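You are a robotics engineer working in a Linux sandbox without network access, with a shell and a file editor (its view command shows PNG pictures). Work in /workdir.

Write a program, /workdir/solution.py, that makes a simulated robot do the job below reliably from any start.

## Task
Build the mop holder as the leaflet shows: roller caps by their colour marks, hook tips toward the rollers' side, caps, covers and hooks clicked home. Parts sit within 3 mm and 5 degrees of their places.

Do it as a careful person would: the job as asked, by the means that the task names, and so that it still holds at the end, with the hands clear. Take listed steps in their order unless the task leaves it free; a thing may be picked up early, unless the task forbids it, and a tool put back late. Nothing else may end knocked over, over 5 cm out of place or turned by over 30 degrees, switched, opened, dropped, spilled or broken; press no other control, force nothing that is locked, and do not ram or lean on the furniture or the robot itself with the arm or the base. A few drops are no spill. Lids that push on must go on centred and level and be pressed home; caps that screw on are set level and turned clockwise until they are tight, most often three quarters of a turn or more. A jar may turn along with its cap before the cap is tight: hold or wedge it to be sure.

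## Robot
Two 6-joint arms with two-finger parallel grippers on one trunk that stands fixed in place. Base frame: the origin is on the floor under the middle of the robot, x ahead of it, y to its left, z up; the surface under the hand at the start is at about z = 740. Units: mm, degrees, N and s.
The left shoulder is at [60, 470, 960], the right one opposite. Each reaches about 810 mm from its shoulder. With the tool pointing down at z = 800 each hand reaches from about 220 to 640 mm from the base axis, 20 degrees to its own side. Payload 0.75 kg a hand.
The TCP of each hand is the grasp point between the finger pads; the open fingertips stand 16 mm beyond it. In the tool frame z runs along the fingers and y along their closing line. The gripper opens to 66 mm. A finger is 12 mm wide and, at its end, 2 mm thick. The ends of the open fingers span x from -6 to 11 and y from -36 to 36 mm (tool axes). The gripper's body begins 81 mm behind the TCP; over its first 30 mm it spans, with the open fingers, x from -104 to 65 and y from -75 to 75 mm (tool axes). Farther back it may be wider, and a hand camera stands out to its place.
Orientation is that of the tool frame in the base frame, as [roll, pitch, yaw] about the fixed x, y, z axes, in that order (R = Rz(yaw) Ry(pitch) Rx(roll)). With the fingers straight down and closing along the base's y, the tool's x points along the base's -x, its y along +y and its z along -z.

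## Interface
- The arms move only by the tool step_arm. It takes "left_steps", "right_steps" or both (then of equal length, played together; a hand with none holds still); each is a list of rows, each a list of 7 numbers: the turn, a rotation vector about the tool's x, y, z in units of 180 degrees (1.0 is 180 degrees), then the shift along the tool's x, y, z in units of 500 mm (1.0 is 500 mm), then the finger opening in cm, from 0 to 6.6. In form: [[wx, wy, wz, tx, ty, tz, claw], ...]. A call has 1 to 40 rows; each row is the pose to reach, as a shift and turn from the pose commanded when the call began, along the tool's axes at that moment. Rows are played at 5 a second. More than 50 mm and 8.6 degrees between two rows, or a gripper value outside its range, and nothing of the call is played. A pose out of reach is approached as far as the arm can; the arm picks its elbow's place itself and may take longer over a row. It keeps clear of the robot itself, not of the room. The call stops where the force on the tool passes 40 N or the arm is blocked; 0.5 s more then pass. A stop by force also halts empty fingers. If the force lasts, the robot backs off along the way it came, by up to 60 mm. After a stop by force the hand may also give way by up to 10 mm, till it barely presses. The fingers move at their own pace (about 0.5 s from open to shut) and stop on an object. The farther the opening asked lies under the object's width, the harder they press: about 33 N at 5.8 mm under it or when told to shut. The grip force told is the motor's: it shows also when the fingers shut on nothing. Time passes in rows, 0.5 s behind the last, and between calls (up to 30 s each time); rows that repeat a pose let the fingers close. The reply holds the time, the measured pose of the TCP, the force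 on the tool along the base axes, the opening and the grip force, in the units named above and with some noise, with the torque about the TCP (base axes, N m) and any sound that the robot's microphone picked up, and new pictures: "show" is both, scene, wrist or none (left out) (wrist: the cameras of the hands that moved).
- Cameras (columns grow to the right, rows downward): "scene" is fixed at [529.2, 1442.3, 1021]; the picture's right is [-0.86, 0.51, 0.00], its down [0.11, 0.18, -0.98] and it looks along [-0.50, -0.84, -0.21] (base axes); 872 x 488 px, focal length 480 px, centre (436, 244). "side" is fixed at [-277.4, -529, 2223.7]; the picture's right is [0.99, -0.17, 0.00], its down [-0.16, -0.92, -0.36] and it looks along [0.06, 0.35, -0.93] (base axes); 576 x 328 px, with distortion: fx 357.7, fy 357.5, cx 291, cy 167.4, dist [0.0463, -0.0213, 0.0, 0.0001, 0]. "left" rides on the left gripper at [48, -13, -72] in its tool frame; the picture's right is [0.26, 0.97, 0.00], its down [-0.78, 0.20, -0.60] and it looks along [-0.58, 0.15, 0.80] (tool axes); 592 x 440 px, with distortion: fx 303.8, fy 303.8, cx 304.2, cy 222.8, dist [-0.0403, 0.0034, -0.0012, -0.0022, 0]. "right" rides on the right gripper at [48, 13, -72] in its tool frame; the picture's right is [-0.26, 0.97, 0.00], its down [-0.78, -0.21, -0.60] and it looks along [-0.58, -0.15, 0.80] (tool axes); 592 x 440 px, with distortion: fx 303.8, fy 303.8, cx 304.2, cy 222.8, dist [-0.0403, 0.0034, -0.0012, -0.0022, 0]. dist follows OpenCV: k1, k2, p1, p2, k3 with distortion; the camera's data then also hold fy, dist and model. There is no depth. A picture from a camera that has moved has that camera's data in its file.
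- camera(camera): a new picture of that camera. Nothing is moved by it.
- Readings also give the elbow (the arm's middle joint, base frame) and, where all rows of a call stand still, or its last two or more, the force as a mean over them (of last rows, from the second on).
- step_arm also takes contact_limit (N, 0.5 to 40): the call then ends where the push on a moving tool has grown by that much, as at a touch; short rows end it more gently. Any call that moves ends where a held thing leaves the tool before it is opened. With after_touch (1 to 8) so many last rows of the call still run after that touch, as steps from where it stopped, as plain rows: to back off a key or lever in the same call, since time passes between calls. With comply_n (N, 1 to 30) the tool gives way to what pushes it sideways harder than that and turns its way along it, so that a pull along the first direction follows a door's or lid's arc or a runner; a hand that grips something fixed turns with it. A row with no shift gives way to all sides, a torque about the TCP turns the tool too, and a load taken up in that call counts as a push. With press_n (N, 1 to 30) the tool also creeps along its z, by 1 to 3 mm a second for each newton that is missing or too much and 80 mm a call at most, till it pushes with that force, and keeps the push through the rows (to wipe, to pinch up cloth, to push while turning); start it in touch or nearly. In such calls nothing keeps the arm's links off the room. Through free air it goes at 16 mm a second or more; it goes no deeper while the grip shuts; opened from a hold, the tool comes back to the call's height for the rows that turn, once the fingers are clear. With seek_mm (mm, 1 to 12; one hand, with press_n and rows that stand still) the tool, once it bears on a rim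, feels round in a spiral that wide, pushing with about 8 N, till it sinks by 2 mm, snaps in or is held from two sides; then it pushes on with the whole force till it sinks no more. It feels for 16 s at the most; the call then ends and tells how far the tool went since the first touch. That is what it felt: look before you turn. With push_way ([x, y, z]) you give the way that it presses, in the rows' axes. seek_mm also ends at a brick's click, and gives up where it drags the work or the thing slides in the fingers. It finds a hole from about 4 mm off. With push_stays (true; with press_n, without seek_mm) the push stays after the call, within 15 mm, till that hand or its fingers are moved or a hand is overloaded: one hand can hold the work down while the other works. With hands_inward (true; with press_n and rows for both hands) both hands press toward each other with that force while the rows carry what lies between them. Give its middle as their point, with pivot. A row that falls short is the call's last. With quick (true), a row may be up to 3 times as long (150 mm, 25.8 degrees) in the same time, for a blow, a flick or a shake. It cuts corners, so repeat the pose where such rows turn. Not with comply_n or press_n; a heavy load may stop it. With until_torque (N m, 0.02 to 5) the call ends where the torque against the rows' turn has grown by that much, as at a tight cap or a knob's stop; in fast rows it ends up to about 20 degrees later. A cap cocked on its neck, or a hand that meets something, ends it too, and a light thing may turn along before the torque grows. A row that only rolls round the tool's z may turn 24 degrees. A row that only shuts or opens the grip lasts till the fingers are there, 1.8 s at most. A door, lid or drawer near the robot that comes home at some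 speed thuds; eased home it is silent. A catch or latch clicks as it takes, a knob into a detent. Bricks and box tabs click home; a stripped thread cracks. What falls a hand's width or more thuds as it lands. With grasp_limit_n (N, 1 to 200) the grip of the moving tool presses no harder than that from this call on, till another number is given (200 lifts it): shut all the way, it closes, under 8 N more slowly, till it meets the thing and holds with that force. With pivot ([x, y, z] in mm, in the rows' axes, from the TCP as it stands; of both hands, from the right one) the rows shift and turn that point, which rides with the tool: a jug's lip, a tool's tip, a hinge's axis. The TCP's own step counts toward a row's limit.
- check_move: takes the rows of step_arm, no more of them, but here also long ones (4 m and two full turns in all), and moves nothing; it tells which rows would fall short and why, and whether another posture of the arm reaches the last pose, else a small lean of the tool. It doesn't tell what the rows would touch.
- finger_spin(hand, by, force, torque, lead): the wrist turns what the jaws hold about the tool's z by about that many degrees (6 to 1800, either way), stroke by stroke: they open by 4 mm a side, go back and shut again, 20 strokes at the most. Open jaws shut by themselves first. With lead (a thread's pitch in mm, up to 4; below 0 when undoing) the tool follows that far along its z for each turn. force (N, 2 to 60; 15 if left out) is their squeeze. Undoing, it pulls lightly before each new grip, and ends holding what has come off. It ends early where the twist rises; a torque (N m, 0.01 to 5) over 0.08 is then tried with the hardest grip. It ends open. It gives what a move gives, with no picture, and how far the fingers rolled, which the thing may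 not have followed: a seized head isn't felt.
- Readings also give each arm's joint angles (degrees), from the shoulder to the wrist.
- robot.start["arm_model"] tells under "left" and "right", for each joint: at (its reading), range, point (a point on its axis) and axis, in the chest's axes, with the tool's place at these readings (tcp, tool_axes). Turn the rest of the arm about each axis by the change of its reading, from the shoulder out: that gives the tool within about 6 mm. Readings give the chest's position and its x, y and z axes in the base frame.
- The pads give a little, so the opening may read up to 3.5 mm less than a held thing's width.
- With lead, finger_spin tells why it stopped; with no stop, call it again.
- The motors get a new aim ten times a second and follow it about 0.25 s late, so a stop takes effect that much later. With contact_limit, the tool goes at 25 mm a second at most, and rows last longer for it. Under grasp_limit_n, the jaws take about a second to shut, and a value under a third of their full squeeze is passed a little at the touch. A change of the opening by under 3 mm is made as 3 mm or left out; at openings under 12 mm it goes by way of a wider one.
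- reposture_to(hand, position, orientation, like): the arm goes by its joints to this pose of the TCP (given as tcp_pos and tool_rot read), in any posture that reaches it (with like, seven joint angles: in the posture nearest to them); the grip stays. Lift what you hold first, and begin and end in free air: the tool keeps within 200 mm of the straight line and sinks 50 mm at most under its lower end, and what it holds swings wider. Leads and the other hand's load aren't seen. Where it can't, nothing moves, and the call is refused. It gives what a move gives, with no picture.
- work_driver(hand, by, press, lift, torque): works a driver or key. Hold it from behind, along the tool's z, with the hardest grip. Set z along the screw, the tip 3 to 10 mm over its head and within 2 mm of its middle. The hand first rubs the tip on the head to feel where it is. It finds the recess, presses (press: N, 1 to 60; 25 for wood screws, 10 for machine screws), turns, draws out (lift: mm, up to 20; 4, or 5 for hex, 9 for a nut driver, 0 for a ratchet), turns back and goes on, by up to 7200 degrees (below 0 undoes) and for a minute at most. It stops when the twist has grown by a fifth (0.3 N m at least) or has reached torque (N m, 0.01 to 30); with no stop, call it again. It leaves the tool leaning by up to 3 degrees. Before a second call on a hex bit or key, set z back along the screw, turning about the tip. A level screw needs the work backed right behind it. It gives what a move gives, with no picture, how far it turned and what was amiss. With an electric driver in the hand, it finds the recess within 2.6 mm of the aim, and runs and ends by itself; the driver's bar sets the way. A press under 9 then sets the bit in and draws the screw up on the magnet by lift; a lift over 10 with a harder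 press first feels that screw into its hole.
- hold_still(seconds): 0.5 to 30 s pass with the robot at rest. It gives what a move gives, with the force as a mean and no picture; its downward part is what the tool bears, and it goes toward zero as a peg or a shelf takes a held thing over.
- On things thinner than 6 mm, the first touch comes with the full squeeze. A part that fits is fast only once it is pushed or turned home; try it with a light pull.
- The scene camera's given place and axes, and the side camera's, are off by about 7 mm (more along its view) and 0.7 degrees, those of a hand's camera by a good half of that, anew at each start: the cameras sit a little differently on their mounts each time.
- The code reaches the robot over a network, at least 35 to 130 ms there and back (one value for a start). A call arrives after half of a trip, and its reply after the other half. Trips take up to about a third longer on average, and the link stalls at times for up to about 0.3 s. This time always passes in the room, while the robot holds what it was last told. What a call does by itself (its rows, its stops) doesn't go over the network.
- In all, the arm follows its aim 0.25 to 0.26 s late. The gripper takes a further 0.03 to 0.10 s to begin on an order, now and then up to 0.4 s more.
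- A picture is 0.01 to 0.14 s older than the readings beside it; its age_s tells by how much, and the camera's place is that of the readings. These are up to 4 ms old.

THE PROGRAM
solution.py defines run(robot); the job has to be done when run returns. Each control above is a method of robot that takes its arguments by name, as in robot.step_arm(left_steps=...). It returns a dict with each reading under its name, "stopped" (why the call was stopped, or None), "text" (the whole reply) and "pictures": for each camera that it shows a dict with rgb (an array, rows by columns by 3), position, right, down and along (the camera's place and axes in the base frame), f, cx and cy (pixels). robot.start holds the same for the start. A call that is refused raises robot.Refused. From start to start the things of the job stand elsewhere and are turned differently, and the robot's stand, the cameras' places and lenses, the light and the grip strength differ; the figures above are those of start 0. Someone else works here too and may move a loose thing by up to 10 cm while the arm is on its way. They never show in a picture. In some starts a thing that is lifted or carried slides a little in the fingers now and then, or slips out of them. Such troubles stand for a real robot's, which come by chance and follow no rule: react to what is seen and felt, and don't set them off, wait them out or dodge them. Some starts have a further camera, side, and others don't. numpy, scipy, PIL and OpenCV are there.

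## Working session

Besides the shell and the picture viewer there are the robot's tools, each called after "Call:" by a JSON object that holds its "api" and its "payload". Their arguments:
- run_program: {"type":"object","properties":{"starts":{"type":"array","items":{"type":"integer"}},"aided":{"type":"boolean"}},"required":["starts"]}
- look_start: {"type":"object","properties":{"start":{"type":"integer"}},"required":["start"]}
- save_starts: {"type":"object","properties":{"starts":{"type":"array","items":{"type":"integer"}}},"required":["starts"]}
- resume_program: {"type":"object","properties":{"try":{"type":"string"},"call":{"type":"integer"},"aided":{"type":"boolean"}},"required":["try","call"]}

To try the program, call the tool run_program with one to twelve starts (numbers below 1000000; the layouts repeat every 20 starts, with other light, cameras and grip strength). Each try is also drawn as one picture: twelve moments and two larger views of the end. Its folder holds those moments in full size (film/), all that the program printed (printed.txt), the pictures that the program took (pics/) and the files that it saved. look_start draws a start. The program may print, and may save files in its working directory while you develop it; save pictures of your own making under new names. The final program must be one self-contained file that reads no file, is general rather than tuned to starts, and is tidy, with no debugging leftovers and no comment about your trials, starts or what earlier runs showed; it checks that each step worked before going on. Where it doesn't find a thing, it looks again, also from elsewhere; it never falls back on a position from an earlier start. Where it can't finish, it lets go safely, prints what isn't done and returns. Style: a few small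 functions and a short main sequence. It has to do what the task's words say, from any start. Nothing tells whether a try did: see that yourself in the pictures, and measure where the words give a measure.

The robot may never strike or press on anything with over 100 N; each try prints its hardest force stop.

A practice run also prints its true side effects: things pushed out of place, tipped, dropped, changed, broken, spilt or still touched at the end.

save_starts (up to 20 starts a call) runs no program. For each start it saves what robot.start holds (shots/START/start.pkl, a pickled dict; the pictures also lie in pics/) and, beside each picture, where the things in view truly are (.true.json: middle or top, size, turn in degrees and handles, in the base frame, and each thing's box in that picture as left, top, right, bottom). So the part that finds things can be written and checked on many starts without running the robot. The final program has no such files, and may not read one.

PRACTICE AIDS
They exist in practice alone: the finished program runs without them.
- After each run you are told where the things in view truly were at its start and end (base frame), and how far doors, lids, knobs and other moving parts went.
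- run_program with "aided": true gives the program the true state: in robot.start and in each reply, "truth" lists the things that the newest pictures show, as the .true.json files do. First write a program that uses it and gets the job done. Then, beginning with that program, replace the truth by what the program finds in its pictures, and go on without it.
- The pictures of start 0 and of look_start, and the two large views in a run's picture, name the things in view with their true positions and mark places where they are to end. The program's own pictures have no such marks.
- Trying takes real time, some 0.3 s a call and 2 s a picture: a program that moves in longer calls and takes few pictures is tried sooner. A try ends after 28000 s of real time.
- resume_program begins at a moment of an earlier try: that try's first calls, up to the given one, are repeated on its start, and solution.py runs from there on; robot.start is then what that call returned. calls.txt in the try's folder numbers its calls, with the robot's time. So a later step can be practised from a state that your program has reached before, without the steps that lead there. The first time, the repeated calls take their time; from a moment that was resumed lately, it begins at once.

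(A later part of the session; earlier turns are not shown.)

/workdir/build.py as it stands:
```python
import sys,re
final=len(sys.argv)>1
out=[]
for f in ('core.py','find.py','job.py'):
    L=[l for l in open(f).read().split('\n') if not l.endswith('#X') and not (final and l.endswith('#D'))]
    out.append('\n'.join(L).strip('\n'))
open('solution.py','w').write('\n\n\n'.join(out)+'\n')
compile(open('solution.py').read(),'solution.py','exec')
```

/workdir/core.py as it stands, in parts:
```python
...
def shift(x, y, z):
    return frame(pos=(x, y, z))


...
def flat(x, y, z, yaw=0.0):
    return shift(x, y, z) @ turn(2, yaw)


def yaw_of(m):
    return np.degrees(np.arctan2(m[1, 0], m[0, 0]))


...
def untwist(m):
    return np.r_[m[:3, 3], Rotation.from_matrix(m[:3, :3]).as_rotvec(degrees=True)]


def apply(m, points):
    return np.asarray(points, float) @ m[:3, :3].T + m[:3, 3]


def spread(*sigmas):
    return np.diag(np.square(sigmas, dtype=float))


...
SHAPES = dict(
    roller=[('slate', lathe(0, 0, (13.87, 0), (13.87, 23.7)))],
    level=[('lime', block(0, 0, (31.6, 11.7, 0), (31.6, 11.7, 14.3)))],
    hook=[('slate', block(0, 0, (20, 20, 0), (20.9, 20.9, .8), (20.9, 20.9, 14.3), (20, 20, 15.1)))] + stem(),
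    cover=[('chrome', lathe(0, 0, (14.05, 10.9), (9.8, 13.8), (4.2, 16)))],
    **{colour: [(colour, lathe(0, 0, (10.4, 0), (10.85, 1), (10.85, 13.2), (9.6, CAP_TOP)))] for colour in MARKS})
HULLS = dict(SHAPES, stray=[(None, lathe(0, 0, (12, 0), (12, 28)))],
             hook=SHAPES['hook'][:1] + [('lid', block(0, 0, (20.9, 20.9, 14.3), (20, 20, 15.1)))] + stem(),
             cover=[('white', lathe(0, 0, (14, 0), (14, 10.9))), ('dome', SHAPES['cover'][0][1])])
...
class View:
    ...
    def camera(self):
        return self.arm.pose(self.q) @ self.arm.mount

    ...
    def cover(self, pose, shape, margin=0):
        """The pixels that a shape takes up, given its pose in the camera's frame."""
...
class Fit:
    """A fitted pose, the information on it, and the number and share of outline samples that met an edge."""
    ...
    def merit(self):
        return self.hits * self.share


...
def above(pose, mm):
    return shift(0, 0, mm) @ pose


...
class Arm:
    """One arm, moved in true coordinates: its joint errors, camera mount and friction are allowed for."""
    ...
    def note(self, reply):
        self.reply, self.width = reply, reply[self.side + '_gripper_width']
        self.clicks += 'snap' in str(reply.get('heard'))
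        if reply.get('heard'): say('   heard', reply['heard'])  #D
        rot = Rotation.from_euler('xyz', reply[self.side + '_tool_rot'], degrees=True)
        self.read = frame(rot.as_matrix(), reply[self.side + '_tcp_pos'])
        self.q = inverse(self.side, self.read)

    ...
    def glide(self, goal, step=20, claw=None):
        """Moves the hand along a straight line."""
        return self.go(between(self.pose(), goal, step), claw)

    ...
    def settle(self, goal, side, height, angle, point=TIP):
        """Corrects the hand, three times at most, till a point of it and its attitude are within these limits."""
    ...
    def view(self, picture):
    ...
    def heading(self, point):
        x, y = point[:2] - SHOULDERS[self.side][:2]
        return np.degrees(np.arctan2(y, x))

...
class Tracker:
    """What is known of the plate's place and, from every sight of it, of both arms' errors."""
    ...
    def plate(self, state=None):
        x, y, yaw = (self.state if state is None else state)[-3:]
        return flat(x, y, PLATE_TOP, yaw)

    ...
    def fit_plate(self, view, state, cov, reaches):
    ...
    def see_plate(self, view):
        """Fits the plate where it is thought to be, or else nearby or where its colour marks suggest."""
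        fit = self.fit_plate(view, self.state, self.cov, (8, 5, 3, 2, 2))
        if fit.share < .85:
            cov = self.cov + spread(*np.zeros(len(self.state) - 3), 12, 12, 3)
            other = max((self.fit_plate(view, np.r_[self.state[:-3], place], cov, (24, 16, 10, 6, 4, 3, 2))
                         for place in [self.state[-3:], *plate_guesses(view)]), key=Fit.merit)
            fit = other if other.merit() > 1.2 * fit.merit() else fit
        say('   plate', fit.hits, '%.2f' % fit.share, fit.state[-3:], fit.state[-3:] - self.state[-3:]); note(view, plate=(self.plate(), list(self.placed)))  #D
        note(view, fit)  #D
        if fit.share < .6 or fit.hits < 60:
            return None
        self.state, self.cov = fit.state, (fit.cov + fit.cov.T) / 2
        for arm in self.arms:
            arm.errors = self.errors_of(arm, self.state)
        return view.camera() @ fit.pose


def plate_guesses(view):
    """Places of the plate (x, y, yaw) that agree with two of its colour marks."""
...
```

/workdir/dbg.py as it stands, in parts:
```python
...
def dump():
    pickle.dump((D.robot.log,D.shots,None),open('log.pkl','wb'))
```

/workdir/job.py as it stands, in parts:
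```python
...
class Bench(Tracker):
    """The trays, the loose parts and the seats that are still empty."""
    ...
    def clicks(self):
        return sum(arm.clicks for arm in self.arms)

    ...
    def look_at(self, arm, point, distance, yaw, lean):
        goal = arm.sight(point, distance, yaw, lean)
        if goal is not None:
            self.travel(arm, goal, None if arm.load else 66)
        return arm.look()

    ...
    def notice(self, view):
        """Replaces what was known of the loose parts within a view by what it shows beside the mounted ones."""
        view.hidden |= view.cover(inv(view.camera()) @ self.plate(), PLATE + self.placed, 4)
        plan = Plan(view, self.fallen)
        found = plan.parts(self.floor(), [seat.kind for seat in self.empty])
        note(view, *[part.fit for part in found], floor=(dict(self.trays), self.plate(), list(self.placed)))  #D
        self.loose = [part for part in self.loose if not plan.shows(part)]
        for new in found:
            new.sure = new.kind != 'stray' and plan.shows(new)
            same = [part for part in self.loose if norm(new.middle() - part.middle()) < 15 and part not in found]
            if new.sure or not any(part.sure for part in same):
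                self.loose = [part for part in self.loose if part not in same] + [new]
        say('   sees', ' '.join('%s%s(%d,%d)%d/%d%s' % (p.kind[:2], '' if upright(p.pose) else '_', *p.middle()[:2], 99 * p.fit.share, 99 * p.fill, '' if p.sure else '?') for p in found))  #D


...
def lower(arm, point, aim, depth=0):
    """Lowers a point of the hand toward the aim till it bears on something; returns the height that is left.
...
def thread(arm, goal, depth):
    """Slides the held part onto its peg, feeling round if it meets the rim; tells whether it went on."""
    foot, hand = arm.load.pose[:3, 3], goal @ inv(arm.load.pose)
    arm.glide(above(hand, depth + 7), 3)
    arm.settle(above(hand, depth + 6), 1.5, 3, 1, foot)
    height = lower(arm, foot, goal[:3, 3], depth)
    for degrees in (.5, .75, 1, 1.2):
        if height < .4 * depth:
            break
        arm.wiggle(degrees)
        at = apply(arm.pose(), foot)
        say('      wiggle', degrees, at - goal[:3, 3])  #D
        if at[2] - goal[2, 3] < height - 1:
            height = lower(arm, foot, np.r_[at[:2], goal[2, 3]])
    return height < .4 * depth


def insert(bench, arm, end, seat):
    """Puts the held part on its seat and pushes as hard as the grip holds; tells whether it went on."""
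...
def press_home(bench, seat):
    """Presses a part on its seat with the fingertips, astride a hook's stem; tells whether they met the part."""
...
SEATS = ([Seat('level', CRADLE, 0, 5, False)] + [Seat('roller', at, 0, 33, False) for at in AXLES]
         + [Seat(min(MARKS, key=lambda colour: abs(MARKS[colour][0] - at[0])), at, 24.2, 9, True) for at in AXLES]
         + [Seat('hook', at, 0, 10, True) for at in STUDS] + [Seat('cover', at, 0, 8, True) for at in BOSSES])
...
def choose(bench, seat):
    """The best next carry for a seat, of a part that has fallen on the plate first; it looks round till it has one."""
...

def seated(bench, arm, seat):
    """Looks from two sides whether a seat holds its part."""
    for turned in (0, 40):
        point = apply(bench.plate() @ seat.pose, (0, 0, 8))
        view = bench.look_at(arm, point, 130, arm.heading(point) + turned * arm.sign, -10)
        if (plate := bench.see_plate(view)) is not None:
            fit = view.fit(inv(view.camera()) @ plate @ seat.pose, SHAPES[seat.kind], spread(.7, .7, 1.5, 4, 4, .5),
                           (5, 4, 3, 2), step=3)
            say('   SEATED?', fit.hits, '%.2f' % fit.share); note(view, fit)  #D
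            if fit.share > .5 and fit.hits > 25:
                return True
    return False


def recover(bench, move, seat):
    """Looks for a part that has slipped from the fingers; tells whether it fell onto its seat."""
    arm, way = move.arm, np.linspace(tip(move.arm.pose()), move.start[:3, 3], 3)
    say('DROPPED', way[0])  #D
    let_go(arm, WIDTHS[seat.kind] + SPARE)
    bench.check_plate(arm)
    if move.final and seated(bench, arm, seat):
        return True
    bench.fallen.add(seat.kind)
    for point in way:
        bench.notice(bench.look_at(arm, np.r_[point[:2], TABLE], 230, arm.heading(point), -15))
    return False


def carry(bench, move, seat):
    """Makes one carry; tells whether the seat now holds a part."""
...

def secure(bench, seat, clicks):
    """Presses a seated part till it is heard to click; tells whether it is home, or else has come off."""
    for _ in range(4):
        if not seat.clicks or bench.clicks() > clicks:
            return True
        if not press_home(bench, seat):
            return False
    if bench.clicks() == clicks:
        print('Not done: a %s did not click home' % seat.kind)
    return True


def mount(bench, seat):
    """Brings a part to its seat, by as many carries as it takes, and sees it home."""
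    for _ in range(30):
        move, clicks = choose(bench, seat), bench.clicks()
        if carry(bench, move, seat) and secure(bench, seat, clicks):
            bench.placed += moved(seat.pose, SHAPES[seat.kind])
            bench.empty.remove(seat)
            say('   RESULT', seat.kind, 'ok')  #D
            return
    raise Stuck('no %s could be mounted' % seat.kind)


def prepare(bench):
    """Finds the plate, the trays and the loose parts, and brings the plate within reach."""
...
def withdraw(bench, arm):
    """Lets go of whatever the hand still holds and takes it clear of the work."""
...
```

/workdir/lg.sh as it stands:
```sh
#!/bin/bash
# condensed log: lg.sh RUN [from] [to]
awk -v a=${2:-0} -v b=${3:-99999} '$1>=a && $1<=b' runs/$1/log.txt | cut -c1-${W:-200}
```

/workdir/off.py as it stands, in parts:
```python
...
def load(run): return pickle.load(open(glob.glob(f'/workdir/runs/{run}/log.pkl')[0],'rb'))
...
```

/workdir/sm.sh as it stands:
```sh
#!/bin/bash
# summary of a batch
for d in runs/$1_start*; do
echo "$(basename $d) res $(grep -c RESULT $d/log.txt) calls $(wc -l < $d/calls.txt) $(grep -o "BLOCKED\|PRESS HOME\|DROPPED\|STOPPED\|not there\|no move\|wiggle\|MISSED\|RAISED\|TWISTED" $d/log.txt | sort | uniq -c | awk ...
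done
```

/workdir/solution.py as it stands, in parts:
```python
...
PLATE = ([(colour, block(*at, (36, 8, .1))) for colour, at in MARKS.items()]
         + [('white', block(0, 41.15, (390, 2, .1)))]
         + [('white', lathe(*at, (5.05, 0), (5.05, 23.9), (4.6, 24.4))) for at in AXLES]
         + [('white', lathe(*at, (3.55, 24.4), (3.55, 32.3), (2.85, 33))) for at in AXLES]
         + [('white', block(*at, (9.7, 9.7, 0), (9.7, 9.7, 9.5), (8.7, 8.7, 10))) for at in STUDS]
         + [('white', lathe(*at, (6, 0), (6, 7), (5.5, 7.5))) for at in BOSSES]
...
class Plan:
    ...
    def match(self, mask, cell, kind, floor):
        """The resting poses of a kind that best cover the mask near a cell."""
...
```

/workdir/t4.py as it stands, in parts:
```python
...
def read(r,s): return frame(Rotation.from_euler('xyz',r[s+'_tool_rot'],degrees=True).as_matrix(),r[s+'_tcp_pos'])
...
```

```bash
cd /workdir && cp bak/solution_final_038.py solution.py; ./sm.sh 042; ./lg.sh 042_start1688 0 100 | grep -v sees; echo; ./lg.sh 042_start1805 298 430 | grep -v "sees" | awk '/lower/{l=$0; n++; next} {if(n){print l, "(" n ")"; n=0}; print}'
```

```text
042_start1688 res 5 calls 250  wiggle=2  
042_start1805 res 5 calls 404  BLOCKED=3  not there=1  wiggle=13  
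   3 right mount 0.95 [ 47.2  15.5 -66.3]
   5    plate 302 0.96 [ 443.1   43.7 -115.7] [-36.9  43.7 -25.7]
   7    plate 395 0.97 [ 445.4   43.3 -116.5] [ 2.3 -0.5 -0.8]
   9    plate 477 0.94 [ 446.4   43.7 -116.6] [ 1.   0.5 -0.1]
  11    plate 396 0.94 [ 447.9   42.8 -116.7] [ 1.5 -0.9 -0.1]
  12 left mount 0.98 [ 51.3 -15.1 -72.5]
  15    plate 346 0.97 [ 457.2   38.6 -118.4] [ 9.3 -4.2 -1.7]
  17    plate 464 0.97 [ 456.5   37.9 -117.8] [-0.6 -0.7  0.6]
  19    plate 267 0.97 [ 456.6   37.6 -117.9] [ 0.1 -0.3 -0.2]
  21    plate 337 0.98 [ 456.7   37.6 -117.9] [0.1 0.1 0. ]
  24 left tray [431.7 381.8] -1.1
  26 right tray [ 444.5 -327.5] 0.0
  29    plate 392 0.98 [ 456.8   37.7 -118. ] [ 0.1  0.1 -0.1]
  31 left holds 9.3
  33    plate 378 0.97 [ 456.5   36.4 -117.9] [-0.3 -1.3  0. ]
  36 right holds 9.4
  54    plate 394 0.98 [373.9  25.2 -88.6] [-2.2 -2.6  0.3]
  58    plate 433 0.89 [374.6  25.4 -88.6] [0.6 0.2 0.1]
  75 level [57.5 24. ] right cost 5.7 from [ 457.  -432.4  740.1] to [400.  -31.5 752. ] FINAL lean -10.0 -10.0 yaw -32.5 -88.6
  80    pick [ 0.6  0.5 -0.1] 
  81    excess 0.1
  84    in hand 38 1.00 0.78 0.76 0.78 [ 0.3 -0.  -0.1 -0.   0.  -0. ] 
  84    plate 142 0.89 [374.3  25.2 -88.7] [-0.2 -0.2 -0.1]
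  86       lower [-1.7 -1.4  4.6] 0.0 [-3.2, -3.7, 1.3]
  87       lower [2.  1.2 4.5] 1.3 [0.8, 2.3, 2.1]
  88       lower [0.5 1.5 4.3] 2.3 [0.0, 1.0, 1.9]
  89       lower [-0.6  0.6  3.5] 1.0 [-1.2, 0.5, 7.1]
  90       lower [ 0.  -1.   2.6] 1.0 [-0.3, -0.1, 2.0]
  91       lower [-0.5 -1.2  0.4] 0.0 [-1.6, -2.2, 2.0]
  92       lower [-0.4 -1.7 -1.5] 0.0 [-3.6, -5.2, 3.8]
  93       lower [ 0.8  0.5 -1.5] 1.3 [-2.5, -3.4, 7.1]
  94       lower [ 0.8  0.6 -1.4] 2.7 [0.3, -1.7, 6.9]
  95       lower [ 0.8  0.6 -1.5] 4.0 [-3.9, -4.7, 6.5]
 100    plate 439 0.93 [374.2  25.7 -88.7] [-0.1  0.5 -0. ]
 100    RESULT level ok
 100 roller [-140.   12.] left cost 0.2 from [383.1 432.8 743.5] to [383. 166. 752.] FINAL lean 0.1 0.0 yaw 0.0 -43.7

 299    in hand 57 0.86 0.80 0.52 0.30 [ 0.1 -0.  -0.  -0.   0.  -0. ] 
 299    plate 238 0.70 [395.3 -79.2 -90.6] [-0.3 -0.   0. ]
 306       lower [ 0.8  0.7 32.3] 4.3 [-1.2, -2.7, 12.9] (6)
 307       wiggle 0.5 [ 1.9  2.  32.2]
 308       wiggle 0.8 [ 0.6  1.5 32.3]
 309       wiggle 1 [ 1.1  2.1 32.4]
 310       wiggle 1.2 [-0.7  2.3 32.3]
 310    BLOCKED
 313    in hand 59 0.89 0.95 0.59 0.33 [-0.   0.1 -0.   0.   0.   0. ] 
 313    plate 239 0.70 [395.6 -76.7 -91.3] [ 0.3  2.5 -0.7]
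 321       lower [-0.4 -0.4 31.9] 3.6 [-2.9, -3.4, 7.9] (6)
 322       wiggle 0.5 [ 1.2  0.8 32.1]
 323       wiggle 0.8 [ 1.4  0.9 32. ]
 324       wiggle 1 [ 0.1 -0.2 32. ]
 325       wiggle 1.2 [ 0.2 -0.2 31.9]
 325    BLOCKED
 328    in hand 57 0.88 0.89 0.58 0.23 [ 0.1 -0.  -0.   0.   0.   0. ] 
 328    plate 229 0.69 [396.7 -75.5 -91.3] [1.2 1.2 0. ]
 335       lower [ 1.1  0.9 32.1] 4.0 [0.9, -0.6, 12.9] (6)
 336       wiggle 0.5 [ 1.6  1.6 32.4]
 337       wiggle 0.8 [ 1.3  0.6 31.8]
 338       wiggle 1 [ 1.1  0.2 31.9]
 339       wiggle 1.2 [ 0.1  0.1 32.1]
 339    BLOCKED
 343    in hand 59 0.91 0.88 0.59 0.34 [-0.   0.1 -0.2  0.   0.   0. ] 
 353       lower [ 0.3  0.3 -2. ] 4.6 [-5.1, -1.2, 8.6] (9)
 353    down -2.0
 360    plate 555 0.96 [396.6 -86.8 -91.6] [ -0.1 -11.3  -0.3]
 360    SEATED? 18 0.21
 363    plate 559 0.95 [396.6 -86.8 -91.7] [-0.  -0.1 -0.1]
 363    SEATED? 6 0.07
 363 roller [25. 12.] right cost 1.0 from [ 472.2 -325.8  738.8] to [ 407.9 -112.2  752. ] FINAL lean -4.9 -5.0 yaw 15.0 73.3
 370    pick [ 0.1 -0.2 -0.9] 
 371    excess -0.5
 374    in hand 42 0.61 0.72 0.75 0.34 [-0.8  0.1  0.6  0.  -0.1 -0. ] 
 374    plate 307 0.97 [396.5 -86.7 -91.7] [-0.1  0.1 -0. ]
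 386       lower [ 0.9  1.  23.4] 5.0 [-2.0, -2.2, 8.2] (11)
 387       wiggle 0.5 [ 1.3  1.  22.1]
 395       lower [-0.   0.4 -0.5] 4.0 [-6.9, -7.2, 9.5] (8)
 400    plate 492 0.90 [399.5 -84.8 -91.5] [3.  1.9 0.1]
 400    RESULT roller ok
```

```bash
cd /workdir; cmp solution.py bak/solution_final_038.py && echo final-in-place; ./lg.sh 042_start1805 225 299 | grep -v "sees\|lower"; cat > /tmp/hov.py <<'EOF'
import glob,re,numpy as np
rows=[]
for f in sorted(glob.glob('/workdir/runs/03[1-7]_*/log.txt')):
    L=open(f).read().split('\n'); kind=None
    for i,l in enumerate(L):
        m=re.match(r'\s*\d+ (level|roller|red|blue|green|hook|cover) ',l)
        if m: kind=m.group(1)
        if 'in hand' in l and ' plate ' in L[i+1] and 'lower' in L[i+2]:
            h,s=L[i+1].split()[2:4]
            j=i+2
            while 'lower' in L[j] or 'wiggle' in L[j] or 'heard' in L[j]: j+=1
            rows.append((kind,int(h),float(s),any('wiggle' in x for x in L[i:j]),'BLOCKED' in L[j]))
print(len(rows))
for lo,hi in ((0,.7),(.7,.75),(.75,.8),(.8,.85),(.85,.9),(.9,1.01)):
    r=[x for x in rows if lo<=x[2]<hi]; print(lo,hi,len(r),'wiggle',sum(x[3] for x in r),'blocked',sum(x[4] for x in r))
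for k in 'level roller red blue green hook cover'.split():
    r=[x for x in rows if x[0]==k]; print(k,len(r),np.percentile([x[1] for x in r],[0,10,50,90]),np.percentile([x[2] for x in r],[0,10,50]))
EOF
python3 /tmp/hov.py; python3 off.py 042_start1805 255-299 360; cp v/a.png v/b.png; python3 off.py 042_start1688 84 100
```

```text
final-in-place
 227    pick [ 0.6  0.5 -0. ] 
 228    excess 0.0
 231    in hand 69 0.96 0.90 0.26 0.25 [ 0.1  0.2  0.  -0.   0.   0. ] 
 231    plate 238 0.98 [389.9 -81.9 -89.9] [ 0.3 -0.3  0. ]
 254    plate 321 0.87 [389.3 -81.5 -89.9] [-0.6  0.4 -0. ]
 254    RESULT roller ok
 254 roller [25. 12.] left cost 21.9 from [401.  334.7 743.4] to [299.   0. 740.]  lean 5.0 5.0 yaw -15.0 -60.0
 261    pick [ 0.1 -0.8 -0.5] 
 262    excess -0.5
 265    in hand 56 0.85 0.97 0.66 0.40 [ 0.4  0.1  0.3 -0.  -0.   0. ] 
 274    down -1.7
 278 roller [25. 12.] right cost 1.4 from [298.6  -0.1 739. ] to [ 401.3 -106.5  752. ] FINAL lean 4.9 5.0 yaw 60.0 75.1
 282    not there
 282 roller [25. 12.] right cost 1.4 from [306.4  -9.1 739.7] to [ 401.3 -106.5  752. ] FINAL lean 0.0 0.0 yaw 60.0 75.1
 293    pick [-1.1 -1.8 -2.5] 
 294    excess -0.9
 297    in hand 57 0.86 0.88 0.57 0.25 [-0.3 -0.2  0.  -0.  -0.  -0. ] 
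 297    plate 248 0.69 [395.6 -79.2 -90.7] [ 6.3  2.3 -0.8]
 299    in hand 57 0.86 0.80 0.52 0.30 [ 0.1 -0.  -0.  -0.   0.  -0. ] 
 299    plate 238 0.70 [395.3 -79.2 -90.6] [-0.3 -0.   0. ]
954
0 0.7 7 wiggle 2 blocked 0
0.7 0.75 23 wiggle 4 blocked 0
0.75 0.8 68 wiggle 7 blocked 0
0.8 0.85 162 wiggle 25 blocked 1
0.85 0.9 251 wiggle 50 blocked 0
0.9 1.01 443 wiggle 116 blocked 4
level 50 [129.  181.7 226.5 274. ] [0.83  0.88  0.935]
roller 294 [109.  148.  223.5 296.7] [0.72  0.84  0.945]
red 107 [156.  177.4 234.  315. ] [0.75 0.81 0.87]
blue 104 [119.  172.8 267.  362.7] [0.76 0.8  0.89]
green 104 [141.  200.  241.5 313. ] [0.71  0.78  0.845]
hook 197 [ 62.  122.6 221.  303.4] [0.68 0.78 0.88]
cover 98 [ 70.   79.7 126.  180. ] [0.62  0.717 0.84 ]
```

View /workdir/v/b.png

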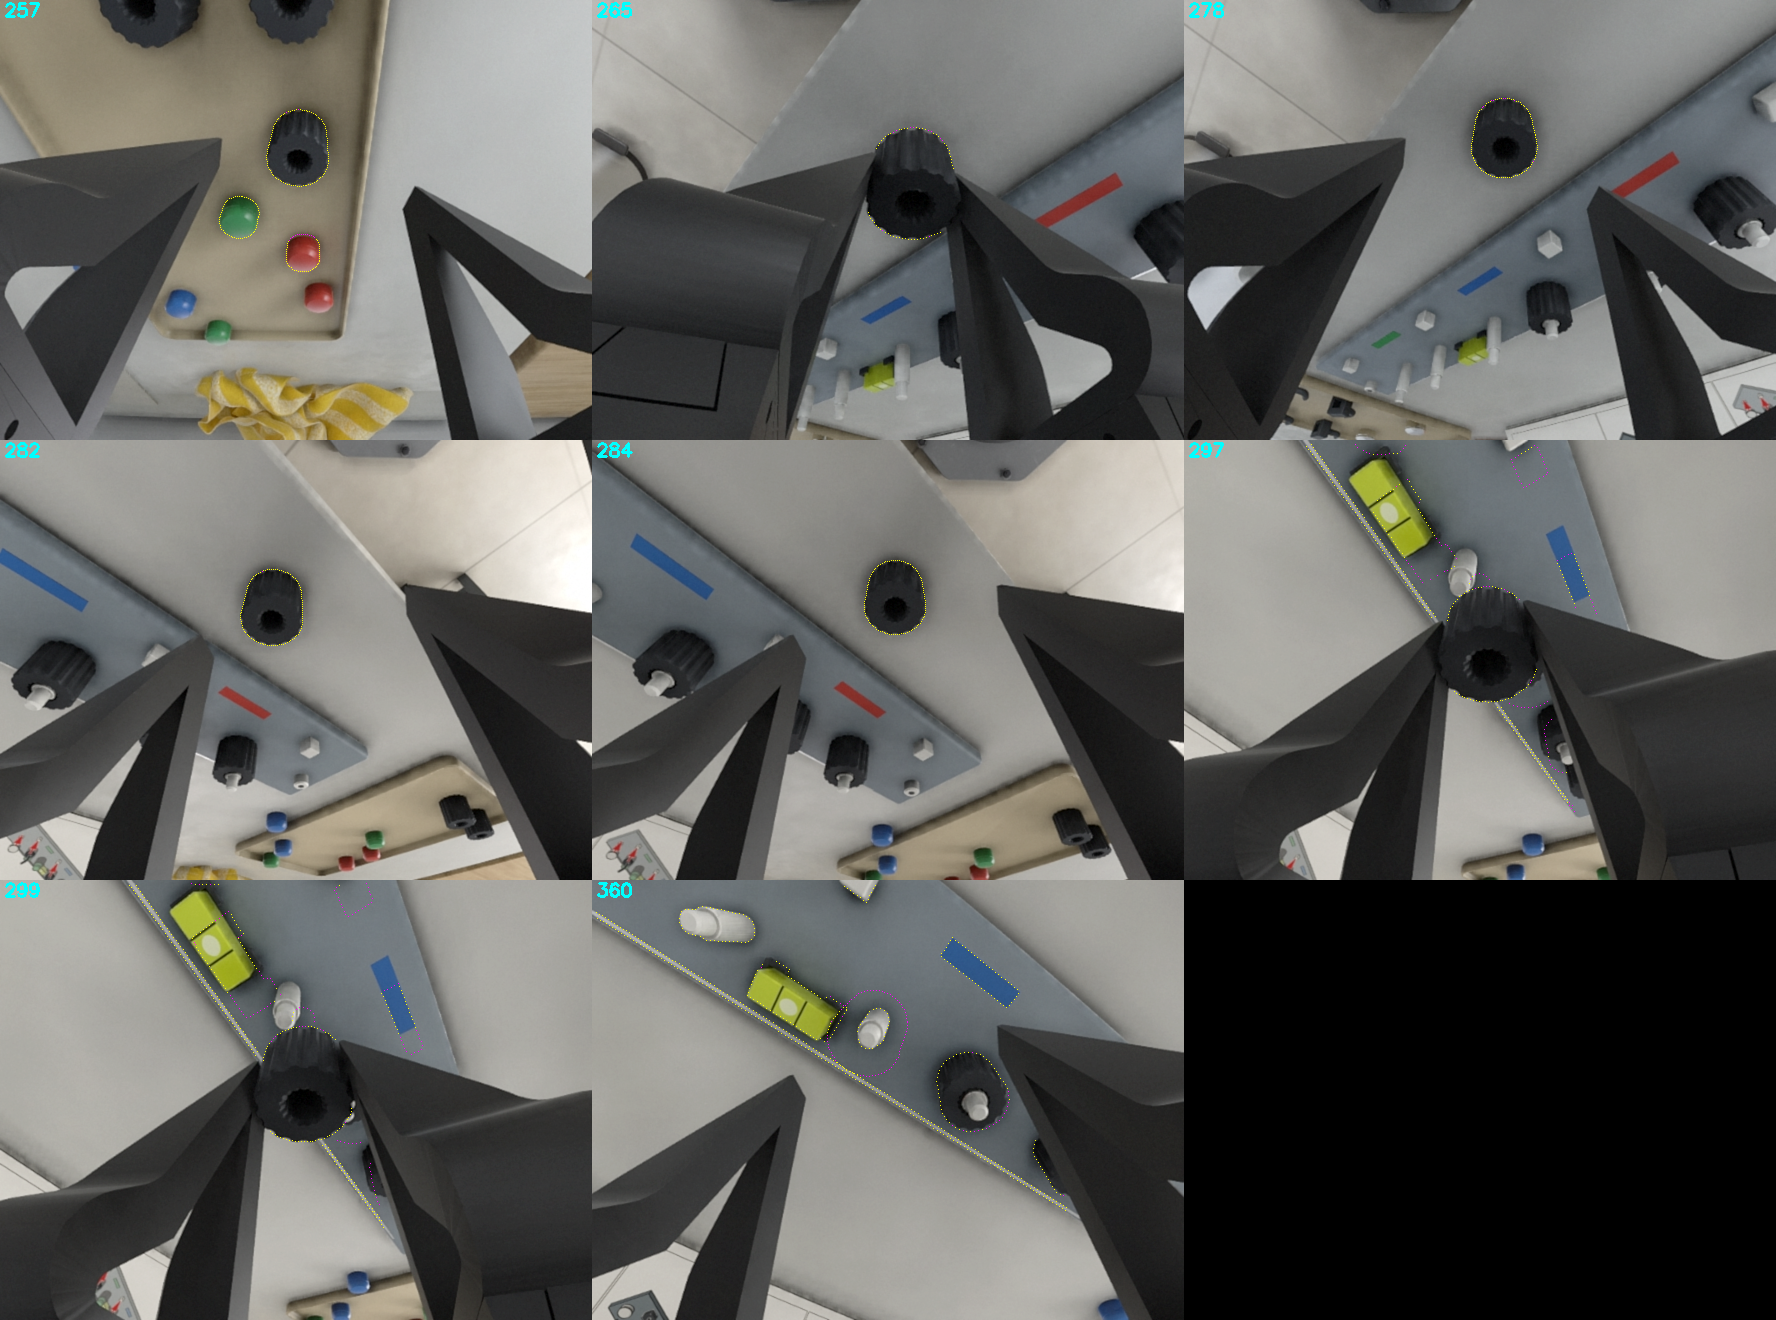

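```bash
cd /workdir && nproc && cat > /tmp/slide.py <<'EOF'
import sys; sys.path.insert(0,'/workdir')
import os; os.environ['OMP_NUM_THREADS']='1'
from off import *
from job import *
from multiprocessing import Pool
cv2.setNumThreads(1)
class FA(Arm):
    def __init__(s,p): s.side=p['side']; s.mount=p['mount']; s.cast=p['cast']; s.errors=p['errors']; s.q=p['q']; s.width=p['opening']; s.load=None
def choose_fit(T,view,mms):
    fit=T.fit_plate(view,T.state,T.cov,(8,5,3,2,2))
    if fit.share<.85:
        cov=T.cov+spread(*np.zeros(len(T.state)-3),12,12,3)
        near=[T.state[-3:]+np.r_[mm*T.plate()[:2,0],0] for mm in mms]
        other=max((T.fit_plate(view,np.r_[T.state[:-3],pl],cov,(24,16,10,6,4,3,2)) for pl in [*near,*plate_guesses(view)]),key=Fit.merit)
        fit=other if other.merit()>1.2*fit.merit() else fit
    return fit
def job(run):
    out=[]
    for k,p in load(run)[1]:
        if 'plate' not in p or 'held' not in p: continue
        p['rgb']=cv2.imdecode(p['rgb'],1); a=FA(p); v=a.view(p)
        v.hidden|=v.cover(inv(a.mount)@p['held'],HULLS[p['kind']],4)
        T=Tracker.__new__(Tracker); T.arms=[a,None]; P,T.placed=p['plate']
        base=np.r_[p['errors'],p['errors'],P[0,3],P[1,3],yaw_of(P)]
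        T.cov=spread(*np.array(Arm.ERRORS*2)*.12,.8,.8,.2)
        ref=None; row=[run,k,p['kind']]
        for off in (0,9,-9):
            T.state=base+np.r_[np.zeros(len(base)-3),off*P[:2,0],0]
            for mms in ((0,),(0,-12,12)):
                f=choose_fit(T,v,mms)
                at=inv(f.pose)[:3,3]
                if ref is None: ref=at
                row.append((round(float(norm(at-ref)),1),round(float(f.share),2),int(f.hits)))
        out.append(row)
    return out
if __name__=='__main__':
    runs=[os.path.basename(d) for d in sorted(glob.glob('/workdir/runs/037_*'))]+['042_start1805']
    with Pool(os.cpu_count()) as pool: R=sum(pool.map(job,runs),[])
    pickle.dump(R,open('/tmp/slide.pkl','wb'))
    ok=lambda t:t[1]>=.6 and t[2]>=60
    print(len(R))
    for r in R:
        if r[4][0]>1: print('changed',r[:5])
    for name,c in (('old',(5,7)),('new',(6,8))):
        t=[r[i] for r in R if '037' in r[0] for i in c]
        print(name,'right',sum(ok(x) and x[0]<3.5 for x in t),'rejected',sum(not ok(x) for x in t),'wrong accepted',sum(ok(x) and x[0]>=3.5 for x in t))
EOF
time timeout 570 python3 /tmp/slide.py
```

```text
2
239
changed ['042_start1805', 297, 'roller', (0.0, 0.7, 251), (12.8, 0.96, 342)]
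changed ['042_start1805', 299, 'roller', (0.0, 0.69, 236), (13.1, 0.97, 318)]
changed ['042_start1805', 313, 'roller', (0.0, 0.7, 239), (12.0, 0.96, 320)]
changed ['042_start1805', 328, 'roller', (0.0, 0.7, 232), (12.4, 0.96, 309)]
old right 426 rejected 25 wrong accepted 7
new right 458 rejected 0 wrong accepted 0
real	1m42.022s
user	3m17.321s
sys	0m0.410s
```

```bash
cd /workdir && python3 - <<'EOF'
s = open('core.py').read()
old = """            other = max((self.fit_plate(view, np.r_[self.state[:-3], place], cov, (24, 16, 10, 6, 4, 3, 2))
                         for place in [self.state[-3:], *plate_guesses(view)]), key=Fit.merit)
"""
new = """            lengthwise = [self.state[-3:] + np.r_[mm * self.plate()[:2, 0], 0] for mm in (0, -12, 12)]
            other = max((self.fit_plate(view, np.r_[self.state[:-3], place], cov, (24, 16, 10, 6, 4, 3, 2))
                         for place in [*lengthwise, *plate_guesses(view)]), key=Fit.merit)
"""
assert old in s; open('core.py', 'w').write(s.replace(old, new))

s = open('job.py').read()
def sub(old, new):
    global s
    assert s.count(old) == 1, old
    s = s.replace(old, new)
sub("""    for degrees in (.5, .75, 1, 1.2):
        if height < .4 * depth:
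            break
""", """    for degrees in (.5, .75, 1, 1.2):
        if height < .4 * depth and (depth > 6 or degrees > .75):  # height alone can't tell a low rim from the floor
            break
""")
sub(s[s.index("def seated(bench, arm, seat):"):s.index("def recover(bench, move, seat):")], '''def sightings(bench, arm, seat, lean):
    """Fits of a part on its seat as seen from two sides, each with the part's offset from the seat."""
    for turned in (0, 40):
        point = apply(bench.plate() @ seat.pose, (0, 0, 8))
        view = bench.look_at(arm, point, 130, arm.heading(point) + turned * arm.sign, lean)
        if (plate := bench.see_plate(view)) is not None:
            pose = inv(view.camera()) @ plate @ seat.pose
            fit = view.fit(pose, SHAPES[seat.kind], spread(.7, .7, 1.5, 4, 4, .5), (5, 4, 3, 2), step=3)
            say('   SEATED?', fit.hits, '%.2f' % fit.share, untwist(inv(pose) @ fit.pose)); note(view, fit)  #D
            yield fit, untwist(inv(pose) @ fit.pose)


def seated(bench, arm, seat):
    """Looks whether a seat holds its part."""
    return any(fit.share > .5 and fit.hits > 25 for fit, _ in sightings(bench, arm, seat, -10))


def lies_flat(bench, arm, seat):
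    """Looks from aslant whether a part lies flat on the floor of its seat."""
    return any(fit.share > .8 and offset[2] < 1.3 and norm(offset[3:]) < 4.5
               for fit, offset in sightings(bench, arm, seat, 10))


''')
sub(s[s.index("def secure(bench, seat, clicks):"):s.index("def mount(bench, seat):")], '''def click_home(bench, seat, clicks):
    """Presses a seated part till it is heard to click; tells whether it is home, or else has come off."""
    for _ in range(4):
        if bench.clicks() > clicks:
            return True
        if not press_home(bench, seat):
            return False
    if bench.clicks() == clicks:
        print('Not done: a %s did not click home' % seat.kind)
    return True


def secure(bench, arm, seat, clicks):
    """Tells whether a part is home: a push fit clicks, the level lies flat. If not, it looks where the part is."""
    if click_home(bench, seat, clicks) if seat.clicks else seat.kind != 'level' or lies_flat(bench, arm, seat):
        return True
    say('   NOT HOME')  #D
    bench.fallen.add(seat.kind)
    point = (bench.plate() @ seat.pose)[:3, 3]
    bench.notice(bench.look_at(arm, point, 200, arm.heading(point), -15))
    return False


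''')
sub("secure(bench, seat, clicks):\n            bench.placed", "secure(bench, move.arm, seat, clicks):\n            bench.placed")
open('job.py', 'w').write(s)
EOF
cat > /tmp/perch.py <<'EOF'


def run(robot):
    robot = Rec(robot)
    bench = Bench(robot)
    seat, real = SEATS[0], thread
    side = 1 if robot.start['right_tcp_pos'][2] * 10 % 2 < 1 else -1
    def label(name):
        t = [t for t in robot.truth if t['name'] == 'spirit level']
        say('LABEL', name, [(x['centre'], x['tilt']) for x in t])
    try:
        prepare(bench)
        for name, off in (('normal', None), ('end+', (2.8, 0)), ('end-', (-2.8, 0)), ('biased', None), ('side', (0, 2.4 * side)),
                          ('after1', None), ('after2', None)):
            def fake(arm, goal, depth):
                if name == 'biased':
                    return real(arm, goal @ shift(0, 1.2 * side, 3.5), depth)
                if off is None:
                    return real(arm, goal, depth)
                goal = goal @ shift(*off, 0)
                foot, hand = arm.load.pose[:3, 3], goal @ inv(arm.load.pose)
                arm.glide(above(hand, depth + 7), 3)
                arm.settle(above(hand, depth + 6), 1.5, 3, 1, foot)
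                lower(arm, foot, goal[:3, 3], depth)
                return True
            globals()['thread'] = fake
            for _ in range(3):
                move = choose(bench, seat)
                if carry(bench, move, seat):
                    break
            list(sightings(bench, move.arm, seat, 10))
            label(name)
            bench.fallen.add('level')
            point = (bench.plate() @ seat.pose)[:3, 3]
            bench.notice(bench.look_at(move.arm, point, 200, move.arm.heading(point), -15))
            bench.misses.clear()
            if not any(p.kind == 'level' for p in bench.loose):
                say('LABEL lost')
                break
    except Stuck as e:
        say('LABEL stuck', e)
    finally:
        dump()
    for arm in bench.arms:
        withdraw(bench, arm)
EOF
python3 build.py && cat /tmp/perch.py >> solution.py && python3 -c "compile(open('solution.py').read(),'s','exec')"
```

```text
(no output)
```

Call:
{"api": "run_program", "payload": {"starts": [1688,1624,1805,1834], "aided": true}}

```text
start 1688: the program ran to its end; ended at 161 s after 116 calls; force stops 0; side effects: none; picture: runs/043_start1688/film.png
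truly, at the start (base frame, mm): mop holder plate middle [458.0, 36.0, 763.0], turned -118.0 degrees; rubber roller middle [312.0, 436.0, 756.0], turned -16.0 degrees; rubber roller middle [324.0, 384.0, 756.0], turned 89.0 degrees; rubber roller middle [350.0, 319.0, 756.0], turned -116.0 degrees; rubber roller middle [384.0, 434.0, 756.0], turned 89.0 degrees; rubber roller middle [420.0, 384.0, 756.0], turned 173.0 degrees; rubber roller middle [404.0, 330.0, 756.0], turned -40.0 degrees; spirit level middle [462.0, -433.0, 747.0], turned 148.0 degrees; red roller cap middle [565.0, 424.0, 752.0], turned 1.0 degrees; red roller cap middle [464.0, 433.0, 752.0], turned 89.0 degrees; blue roller cap middle [523.0, 332.0, 752.0], turned 89.0 degrees; blue roller cap middle [484.0, 311.0, 752.0], turned -93.0 degrees; green roller cap middle [524.0, 382.0, 752.0], turned 89.0 degrees; green roller cap middle [464.0, 383.0, 752.0], turned 89.0 degrees; cloth hook middle [348.0, -257.0, 755.0], turned 11.0 degrees; cloth hook middle [345.0, -400.0, 755.0], turned 35.0 degrees
truly, at the end (base frame, mm): mop holder plate middle [379.0, 26.0, 763.0], turned -88.0 degrees; rubber roller middle [312.0, 436.0, 756.0], turned -16.0 degrees; rubber roller middle [324.0, 384.0, 756.0], turned 89.0 degrees; rubber roller middle [350.0, 319.0, 756.0], turned -116.0 degrees; rubber roller middle [384.0, 434.0, 756.0], turned 89.0 degrees; rubber roller middle [420.0, 384.0, 756.0], turned 173.0 degrees; rubber roller middle [404.0, 330.0, 756.0], turned -40.0 degrees; spirit level middle [404.0, -31.0, 759.0], turned 91.0 degrees; red roller cap middle [565.0, 424.0, 752.0], turned 1.0 degrees; red roller cap middle [464.0, 433.0, 752.0], turned 89.0 degrees; blue roller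 cap middle [523.0, 332.0, 752.0], turned 89.0 degrees; blue roller cap middle [484.0, 311.0, 752.0], turned -93.0 degrees; green roller cap middle [524.0, 382.0, 752.0], turned 89.0 degrees; green roller cap middle [464.0, 383.0, 752.0], turned 89.0 degrees; cloth hook middle [348.0, -257.0, 755.0], turned 11.0 degrees; cloth hook middle [345.0, -400.0, 755.0], turned 35.0 degrees

start 1624: the program ran to its end; ended at 220 s after 169 calls; force stops 0; side effects: none; picture: runs/043_start1624/film.png
truly, at the start (base frame, mm): mop holder plate middle [553.0, -15.0, 763.0], turned 89.0 degrees; rubber roller middle [362.0, 371.0, 756.0], turned 172.0 degrees; rubber roller middle [380.0, 322.0, 756.0], turned 95.0 degrees; rubber roller middle [385.0, 272.0, 756.0], turned 95.0 degrees; rubber roller middle [436.0, 377.0, 756.0], turned 95.0 degrees; rubber roller middle [452.0, 328.0, 756.0], turned 57.0 degrees; rubber roller middle [445.0, 278.0, 756.0], turned 95.0 degrees; spirit level middle [376.0, -481.0, 747.0], turned -19.0 degrees; red roller cap middle [575.0, 390.0, 752.0], turned 95.0 degrees; red roller cap middle [515.0, 384.0, 752.0], turned 95.0 degrees; blue roller cap middle [626.0, 325.0, 752.0], turned -54.0 degrees; blue roller cap middle [524.0, 285.0, 752.0], turned 95.0 degrees; green roller cap middle [580.0, 340.0, 752.0], turned 95.0 degrees; green roller cap middle [542.0, 334.0, 752.0], turned 162.0 degrees; cloth hook middle [396.0, -335.0, 766.0], turned -84.0 degrees; cloth hook middle [396.0, -415.0, 766.0], turned -100.0 degrees
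truly, at the end (base frame, mm): mop holder plate middle [431.0, -24.0, 763.0], turned 91.0 degrees; rubber roller middle [362.0, 371.0, 756.0], turned 172.0 degrees; rubber roller middle [380.0, 322.0, 756.0], turned 95.0 degrees; rubber roller middle [385.0, 272.0, 756.0], turned 95.0 degrees; rubber roller middle [436.0, 377.0, 756.0], turned 95.0 degrees; rubber roller middle [452.0, 328.0, 756.0], turned 57.0 degrees; rubber roller middle [445.0, 278.0, 756.0], turned 95.0 degrees; spirit level middle [406.0, 34.0, 759.0], turned -89.0 degrees; red roller cap middle [575.0, 390.0, 752.0], turned 95.0 degrees; red roller cap middle [515.0, 384.0, 752.0], turned 95.0 degrees; blue roller cap middle [626.0, 325.0, 752.0], turned -54.0 degrees; blue roller cap middle [524.0, 285.0, 752.0], turned 95.0 degrees; green roller cap middle [580.0, 340.0, 752.0], turned 95.0 degrees; green roller cap middle [542.0, 334.0, 752.0], turned 162.0 degrees; cloth hook middle [396.0, -335.0, 766.0], turned -84.0 degrees; cloth hook middle [396.0, -415.0, 766.0], turned -100.0 degrees

start 1805: the program ran to its end; ended at 205 s after 154 calls; force stops 0; side effects: none; picture: runs/043_start1805/film.png
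truly, at the start (base frame, mm): mop holder plate middle [500.0, -80.0, 763.0], turned -89.0 degrees; rubber roller middle [340.0, 325.0, 756.0], turned 90.0 degrees; rubber roller middle [340.0, 275.0, 756.0], turned 90.0 degrees; rubber roller middle [296.0, 103.0, 752.0], turned 53.0 degrees; rubber roller middle [400.0, 325.0, 756.0], turned 90.0 degrees; rubber roller middle [400.0, 275.0, 756.0], turned 90.0 degrees; rubber roller middle [400.0, 225.0, 756.0], turned 90.0 degrees; spirit level middle [541.0, -456.0, 751.0], turned -28.0 degrees; red roller cap middle [530.0, 336.0, 752.0], turned 68.0 degrees; red roller cap middle [480.0, 325.0, 752.0], turned 90.0 degrees; blue roller cap middle [540.0, 225.0, 752.0], turned 90.0 degrees; blue roller cap middle [492.0, 173.0, 748.0], turned -108.0 degrees; green roller cap middle [586.0, 246.0, 752.0], turned -21.0 degrees; green roller cap middle [448.0, 288.0, 752.0], turned 11.0 degrees; cloth hook middle [341.0, -378.0, 755.0], turned 1.0 degrees; cloth hook middle [371.0, -491.0, 755.0], turned -28.0 degrees
truly, at the end (base frame, mm): mop holder plate middle [382.0, -92.0, 763.0], turned -90.0 degrees; rubber roller middle [340.0, 325.0, 756.0], turned 90.0 degrees; rubber roller middle [340.0, 275.0, 756.0], turned 90.0 degrees; rubber roller middle [296.0, 103.0, 752.0], turned 53.0 degrees; rubber roller middle [400.0, 325.0, 756.0], turned 90.0 degrees; rubber roller middle [400.0, 275.0, 756.0], turned 90.0 degrees; rubber roller middle [400.0, 225.0, 756.0], turned 90.0 degrees; spirit level middle [406.0, -149.0, 759.0], turned 90.0 degrees; red roller cap middle [530.0, 336.0, 752.0], turned 68.0 degrees; red roller cap middle [480.0, 325.0, 752.0], turned 90.0 degrees; blue roller cap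 middle [540.0, 225.0, 752.0], turned 90.0 degrees; blue roller cap middle [492.0, 173.0, 748.0], turned -108.0 degrees; green roller cap middle [586.0, 246.0, 752.0], turned -21.0 degrees; green roller cap middle [448.0, 288.0, 752.0], turned 11.0 degrees; cloth hook middle [341.0, -378.0, 755.0], turned 2.0 degrees; cloth hook middle [371.0, -491.0, 755.0], turned -28.0 degrees

start 1834: the program ran to its end; ended at 170 s after 125 calls; force stops 0; side effects: none; picture: runs/043_start1834/film.png
truly, at the start (base frame, mm): mop holder plate middle [505.0, -24.0, 763.0], turned 51.0 degrees; rubber roller middle [388.0, 390.0, 756.0], turned 90.0 degrees; rubber roller middle [387.0, 340.0, 756.0], turned 90.0 degrees; rubber roller middle [387.0, 290.0, 756.0], turned 90.0 degrees; rubber roller middle [448.0, 390.0, 756.0], turned 90.0 degrees; rubber roller middle [447.0, 340.0, 756.0], turned 90.0 degrees; rubber roller middle [427.0, 225.0, 752.0], turned -39.0 degrees; spirit level middle [595.0, -348.0, 751.0], turned 22.0 degrees; red roller cap middle [600.0, 404.0, 752.0], turned -60.0 degrees; red roller cap middle [530.0, 409.0, 752.0], turned 57.0 degrees; blue roller cap middle [605.0, 269.0, 752.0], turned 68.0 degrees; blue roller cap middle [513.0, 293.0, 752.0], turned -143.0 degrees; green roller cap middle [587.0, 338.0, 752.0], turned 90.0 degrees; green roller cap middle [527.0, 339.0, 752.0], turned 90.0 degrees; cloth hook middle [416.0, -357.0, 755.0], turned -55.0 degrees; cloth hook middle [398.0, -413.0, 755.0], turned 144.0 degrees
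truly, at the end (base frame, mm): mop holder plate middle [432.0, -20.0, 763.0], turned 90.0 degrees; rubber roller middle [388.0, 390.0, 756.0], turned 90.0 degrees; rubber roller middle [387.0, 340.0, 756.0], turned 90.0 degrees; rubber roller middle [387.0, 290.0, 756.0], turned 90.0 degrees; rubber roller middle [448.0, 390.0, 756.0], turned 90.0 degrees; rubber roller middle [447.0, 340.0, 756.0], turned 90.0 degrees; rubber roller middle [427.0, 225.0, 752.0], turned -39.0 degrees; spirit level middle [408.0, 37.0, 759.0], turned 89.0 degrees; red roller cap middle [600.0, 404.0, 752.0], turned -60.0 degrees; red roller cap middle [530.0, 409.0, 752.0], turned 57.0 degrees; blue roller cap middle [605.0, 269.0, 752.0], turned 68.0 degrees; blue roller cap middle [513.0, 293.0, 752.0], turned -143.0 degrees; green roller cap middle [587.0, 338.0, 752.0], turned 90.0 degrees; green roller cap middle [527.0, 339.0, 752.0], turned 90.0 degrees; cloth hook middle [416.0, -357.0, 755.0], turned -45.0 degrees; cloth hook middle [398.0, -413.0, 755.0], turned 134.0 degrees
```

```bash
cd /workdir && cp bak/solution_final_038.py solution.py; for d in runs/043_*; do echo $d; cat $d/printed.txt | tail -3; grep -h "LABEL\|SEATED\|BLOCKED\|MISSED\|STOPPED\|excess\|wiggle 0.8" $d/log.txt | cut -c1-110; done
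```

```text
runs/043_start1624
 114    excess 0.0
 137    excess 0.0
 154       wiggle 0.8 [-2.4  1.8 -0.6]
 161    SEATED? 67 0.89 [-0.3 -0.  -0.8  0.3 -0.  -0. ]
 164    SEATED? 67 0.87 [ 0.4  0.5  0.6 -2.4  0.1 -0.1]
 164 LABEL normal [([406.0, 34.0, 759.0], 0)]
 167 LABEL lost
runs/043_start1688
  82    excess 0.1
 101       wiggle 0.8 [ 1.2  1.7 -1.8]
 108    SEATED? 65 0.88 [-0.4  0.1 -0.8 -0.3  0.6 -0.1]
 111    SEATED? 66 0.86 [-0.1 -0.2  0.1  2.   0.5 -0. ]
 111 LABEL normal [([404.0, -31.0, 759.0], 0)]
 114 LABEL lost
runs/043_start1805
 121    excess 0.0
 139       wiggle 0.8 [2.  1.  0.4]
 146    SEATED? 64 0.84 [-0.5  0.2 -0.   0.8  0.  -0. ]
 149    SEATED? 66 0.87 [-0.5  0.1  0.2  2.1 -0.5 -0.1]
 149 LABEL normal [([406.0, -149.0, 759.0], 0)]
 152 LABEL lost
runs/043_start1834
  89    excess 0.0
 109       wiggle 0.8 [ 0.9  2.2 -0.1]
 117    SEATED? 66 0.88 [ 0.3 -0.  -0.3 -0.6 -0.8 -0.1]
 120    SEATED? 66 0.87 [-0.   0.1  0.4 -2.2 -0.7 -0. ]
 120 LABEL normal [([408.0, 37.0, 759.0], 0)]
 123 LABEL lost
```

```bash
cd /workdir && python3 - <<'EOF'
s = open('job.py').read()
old = """        view.hidden |= view.cover(inv(view.camera()) @ self.plate(), PLATE + self.placed, 4)
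"""
new = """        lookalikes = [(look, points) for look, points in PLATE + self.placed if look != 'black']
        view.hidden |= view.cover(inv(view.camera()) @ self.plate(), lookalikes, 4)
"""
assert old in s; open('job.py', 'w').write(s.replace(old, new))
EOF
python3 build.py && cat /tmp/perch.py >> solution.py && python3 -c "compile(open('solution.py').read(),'s','exec')"
```

```text
(no output)
```

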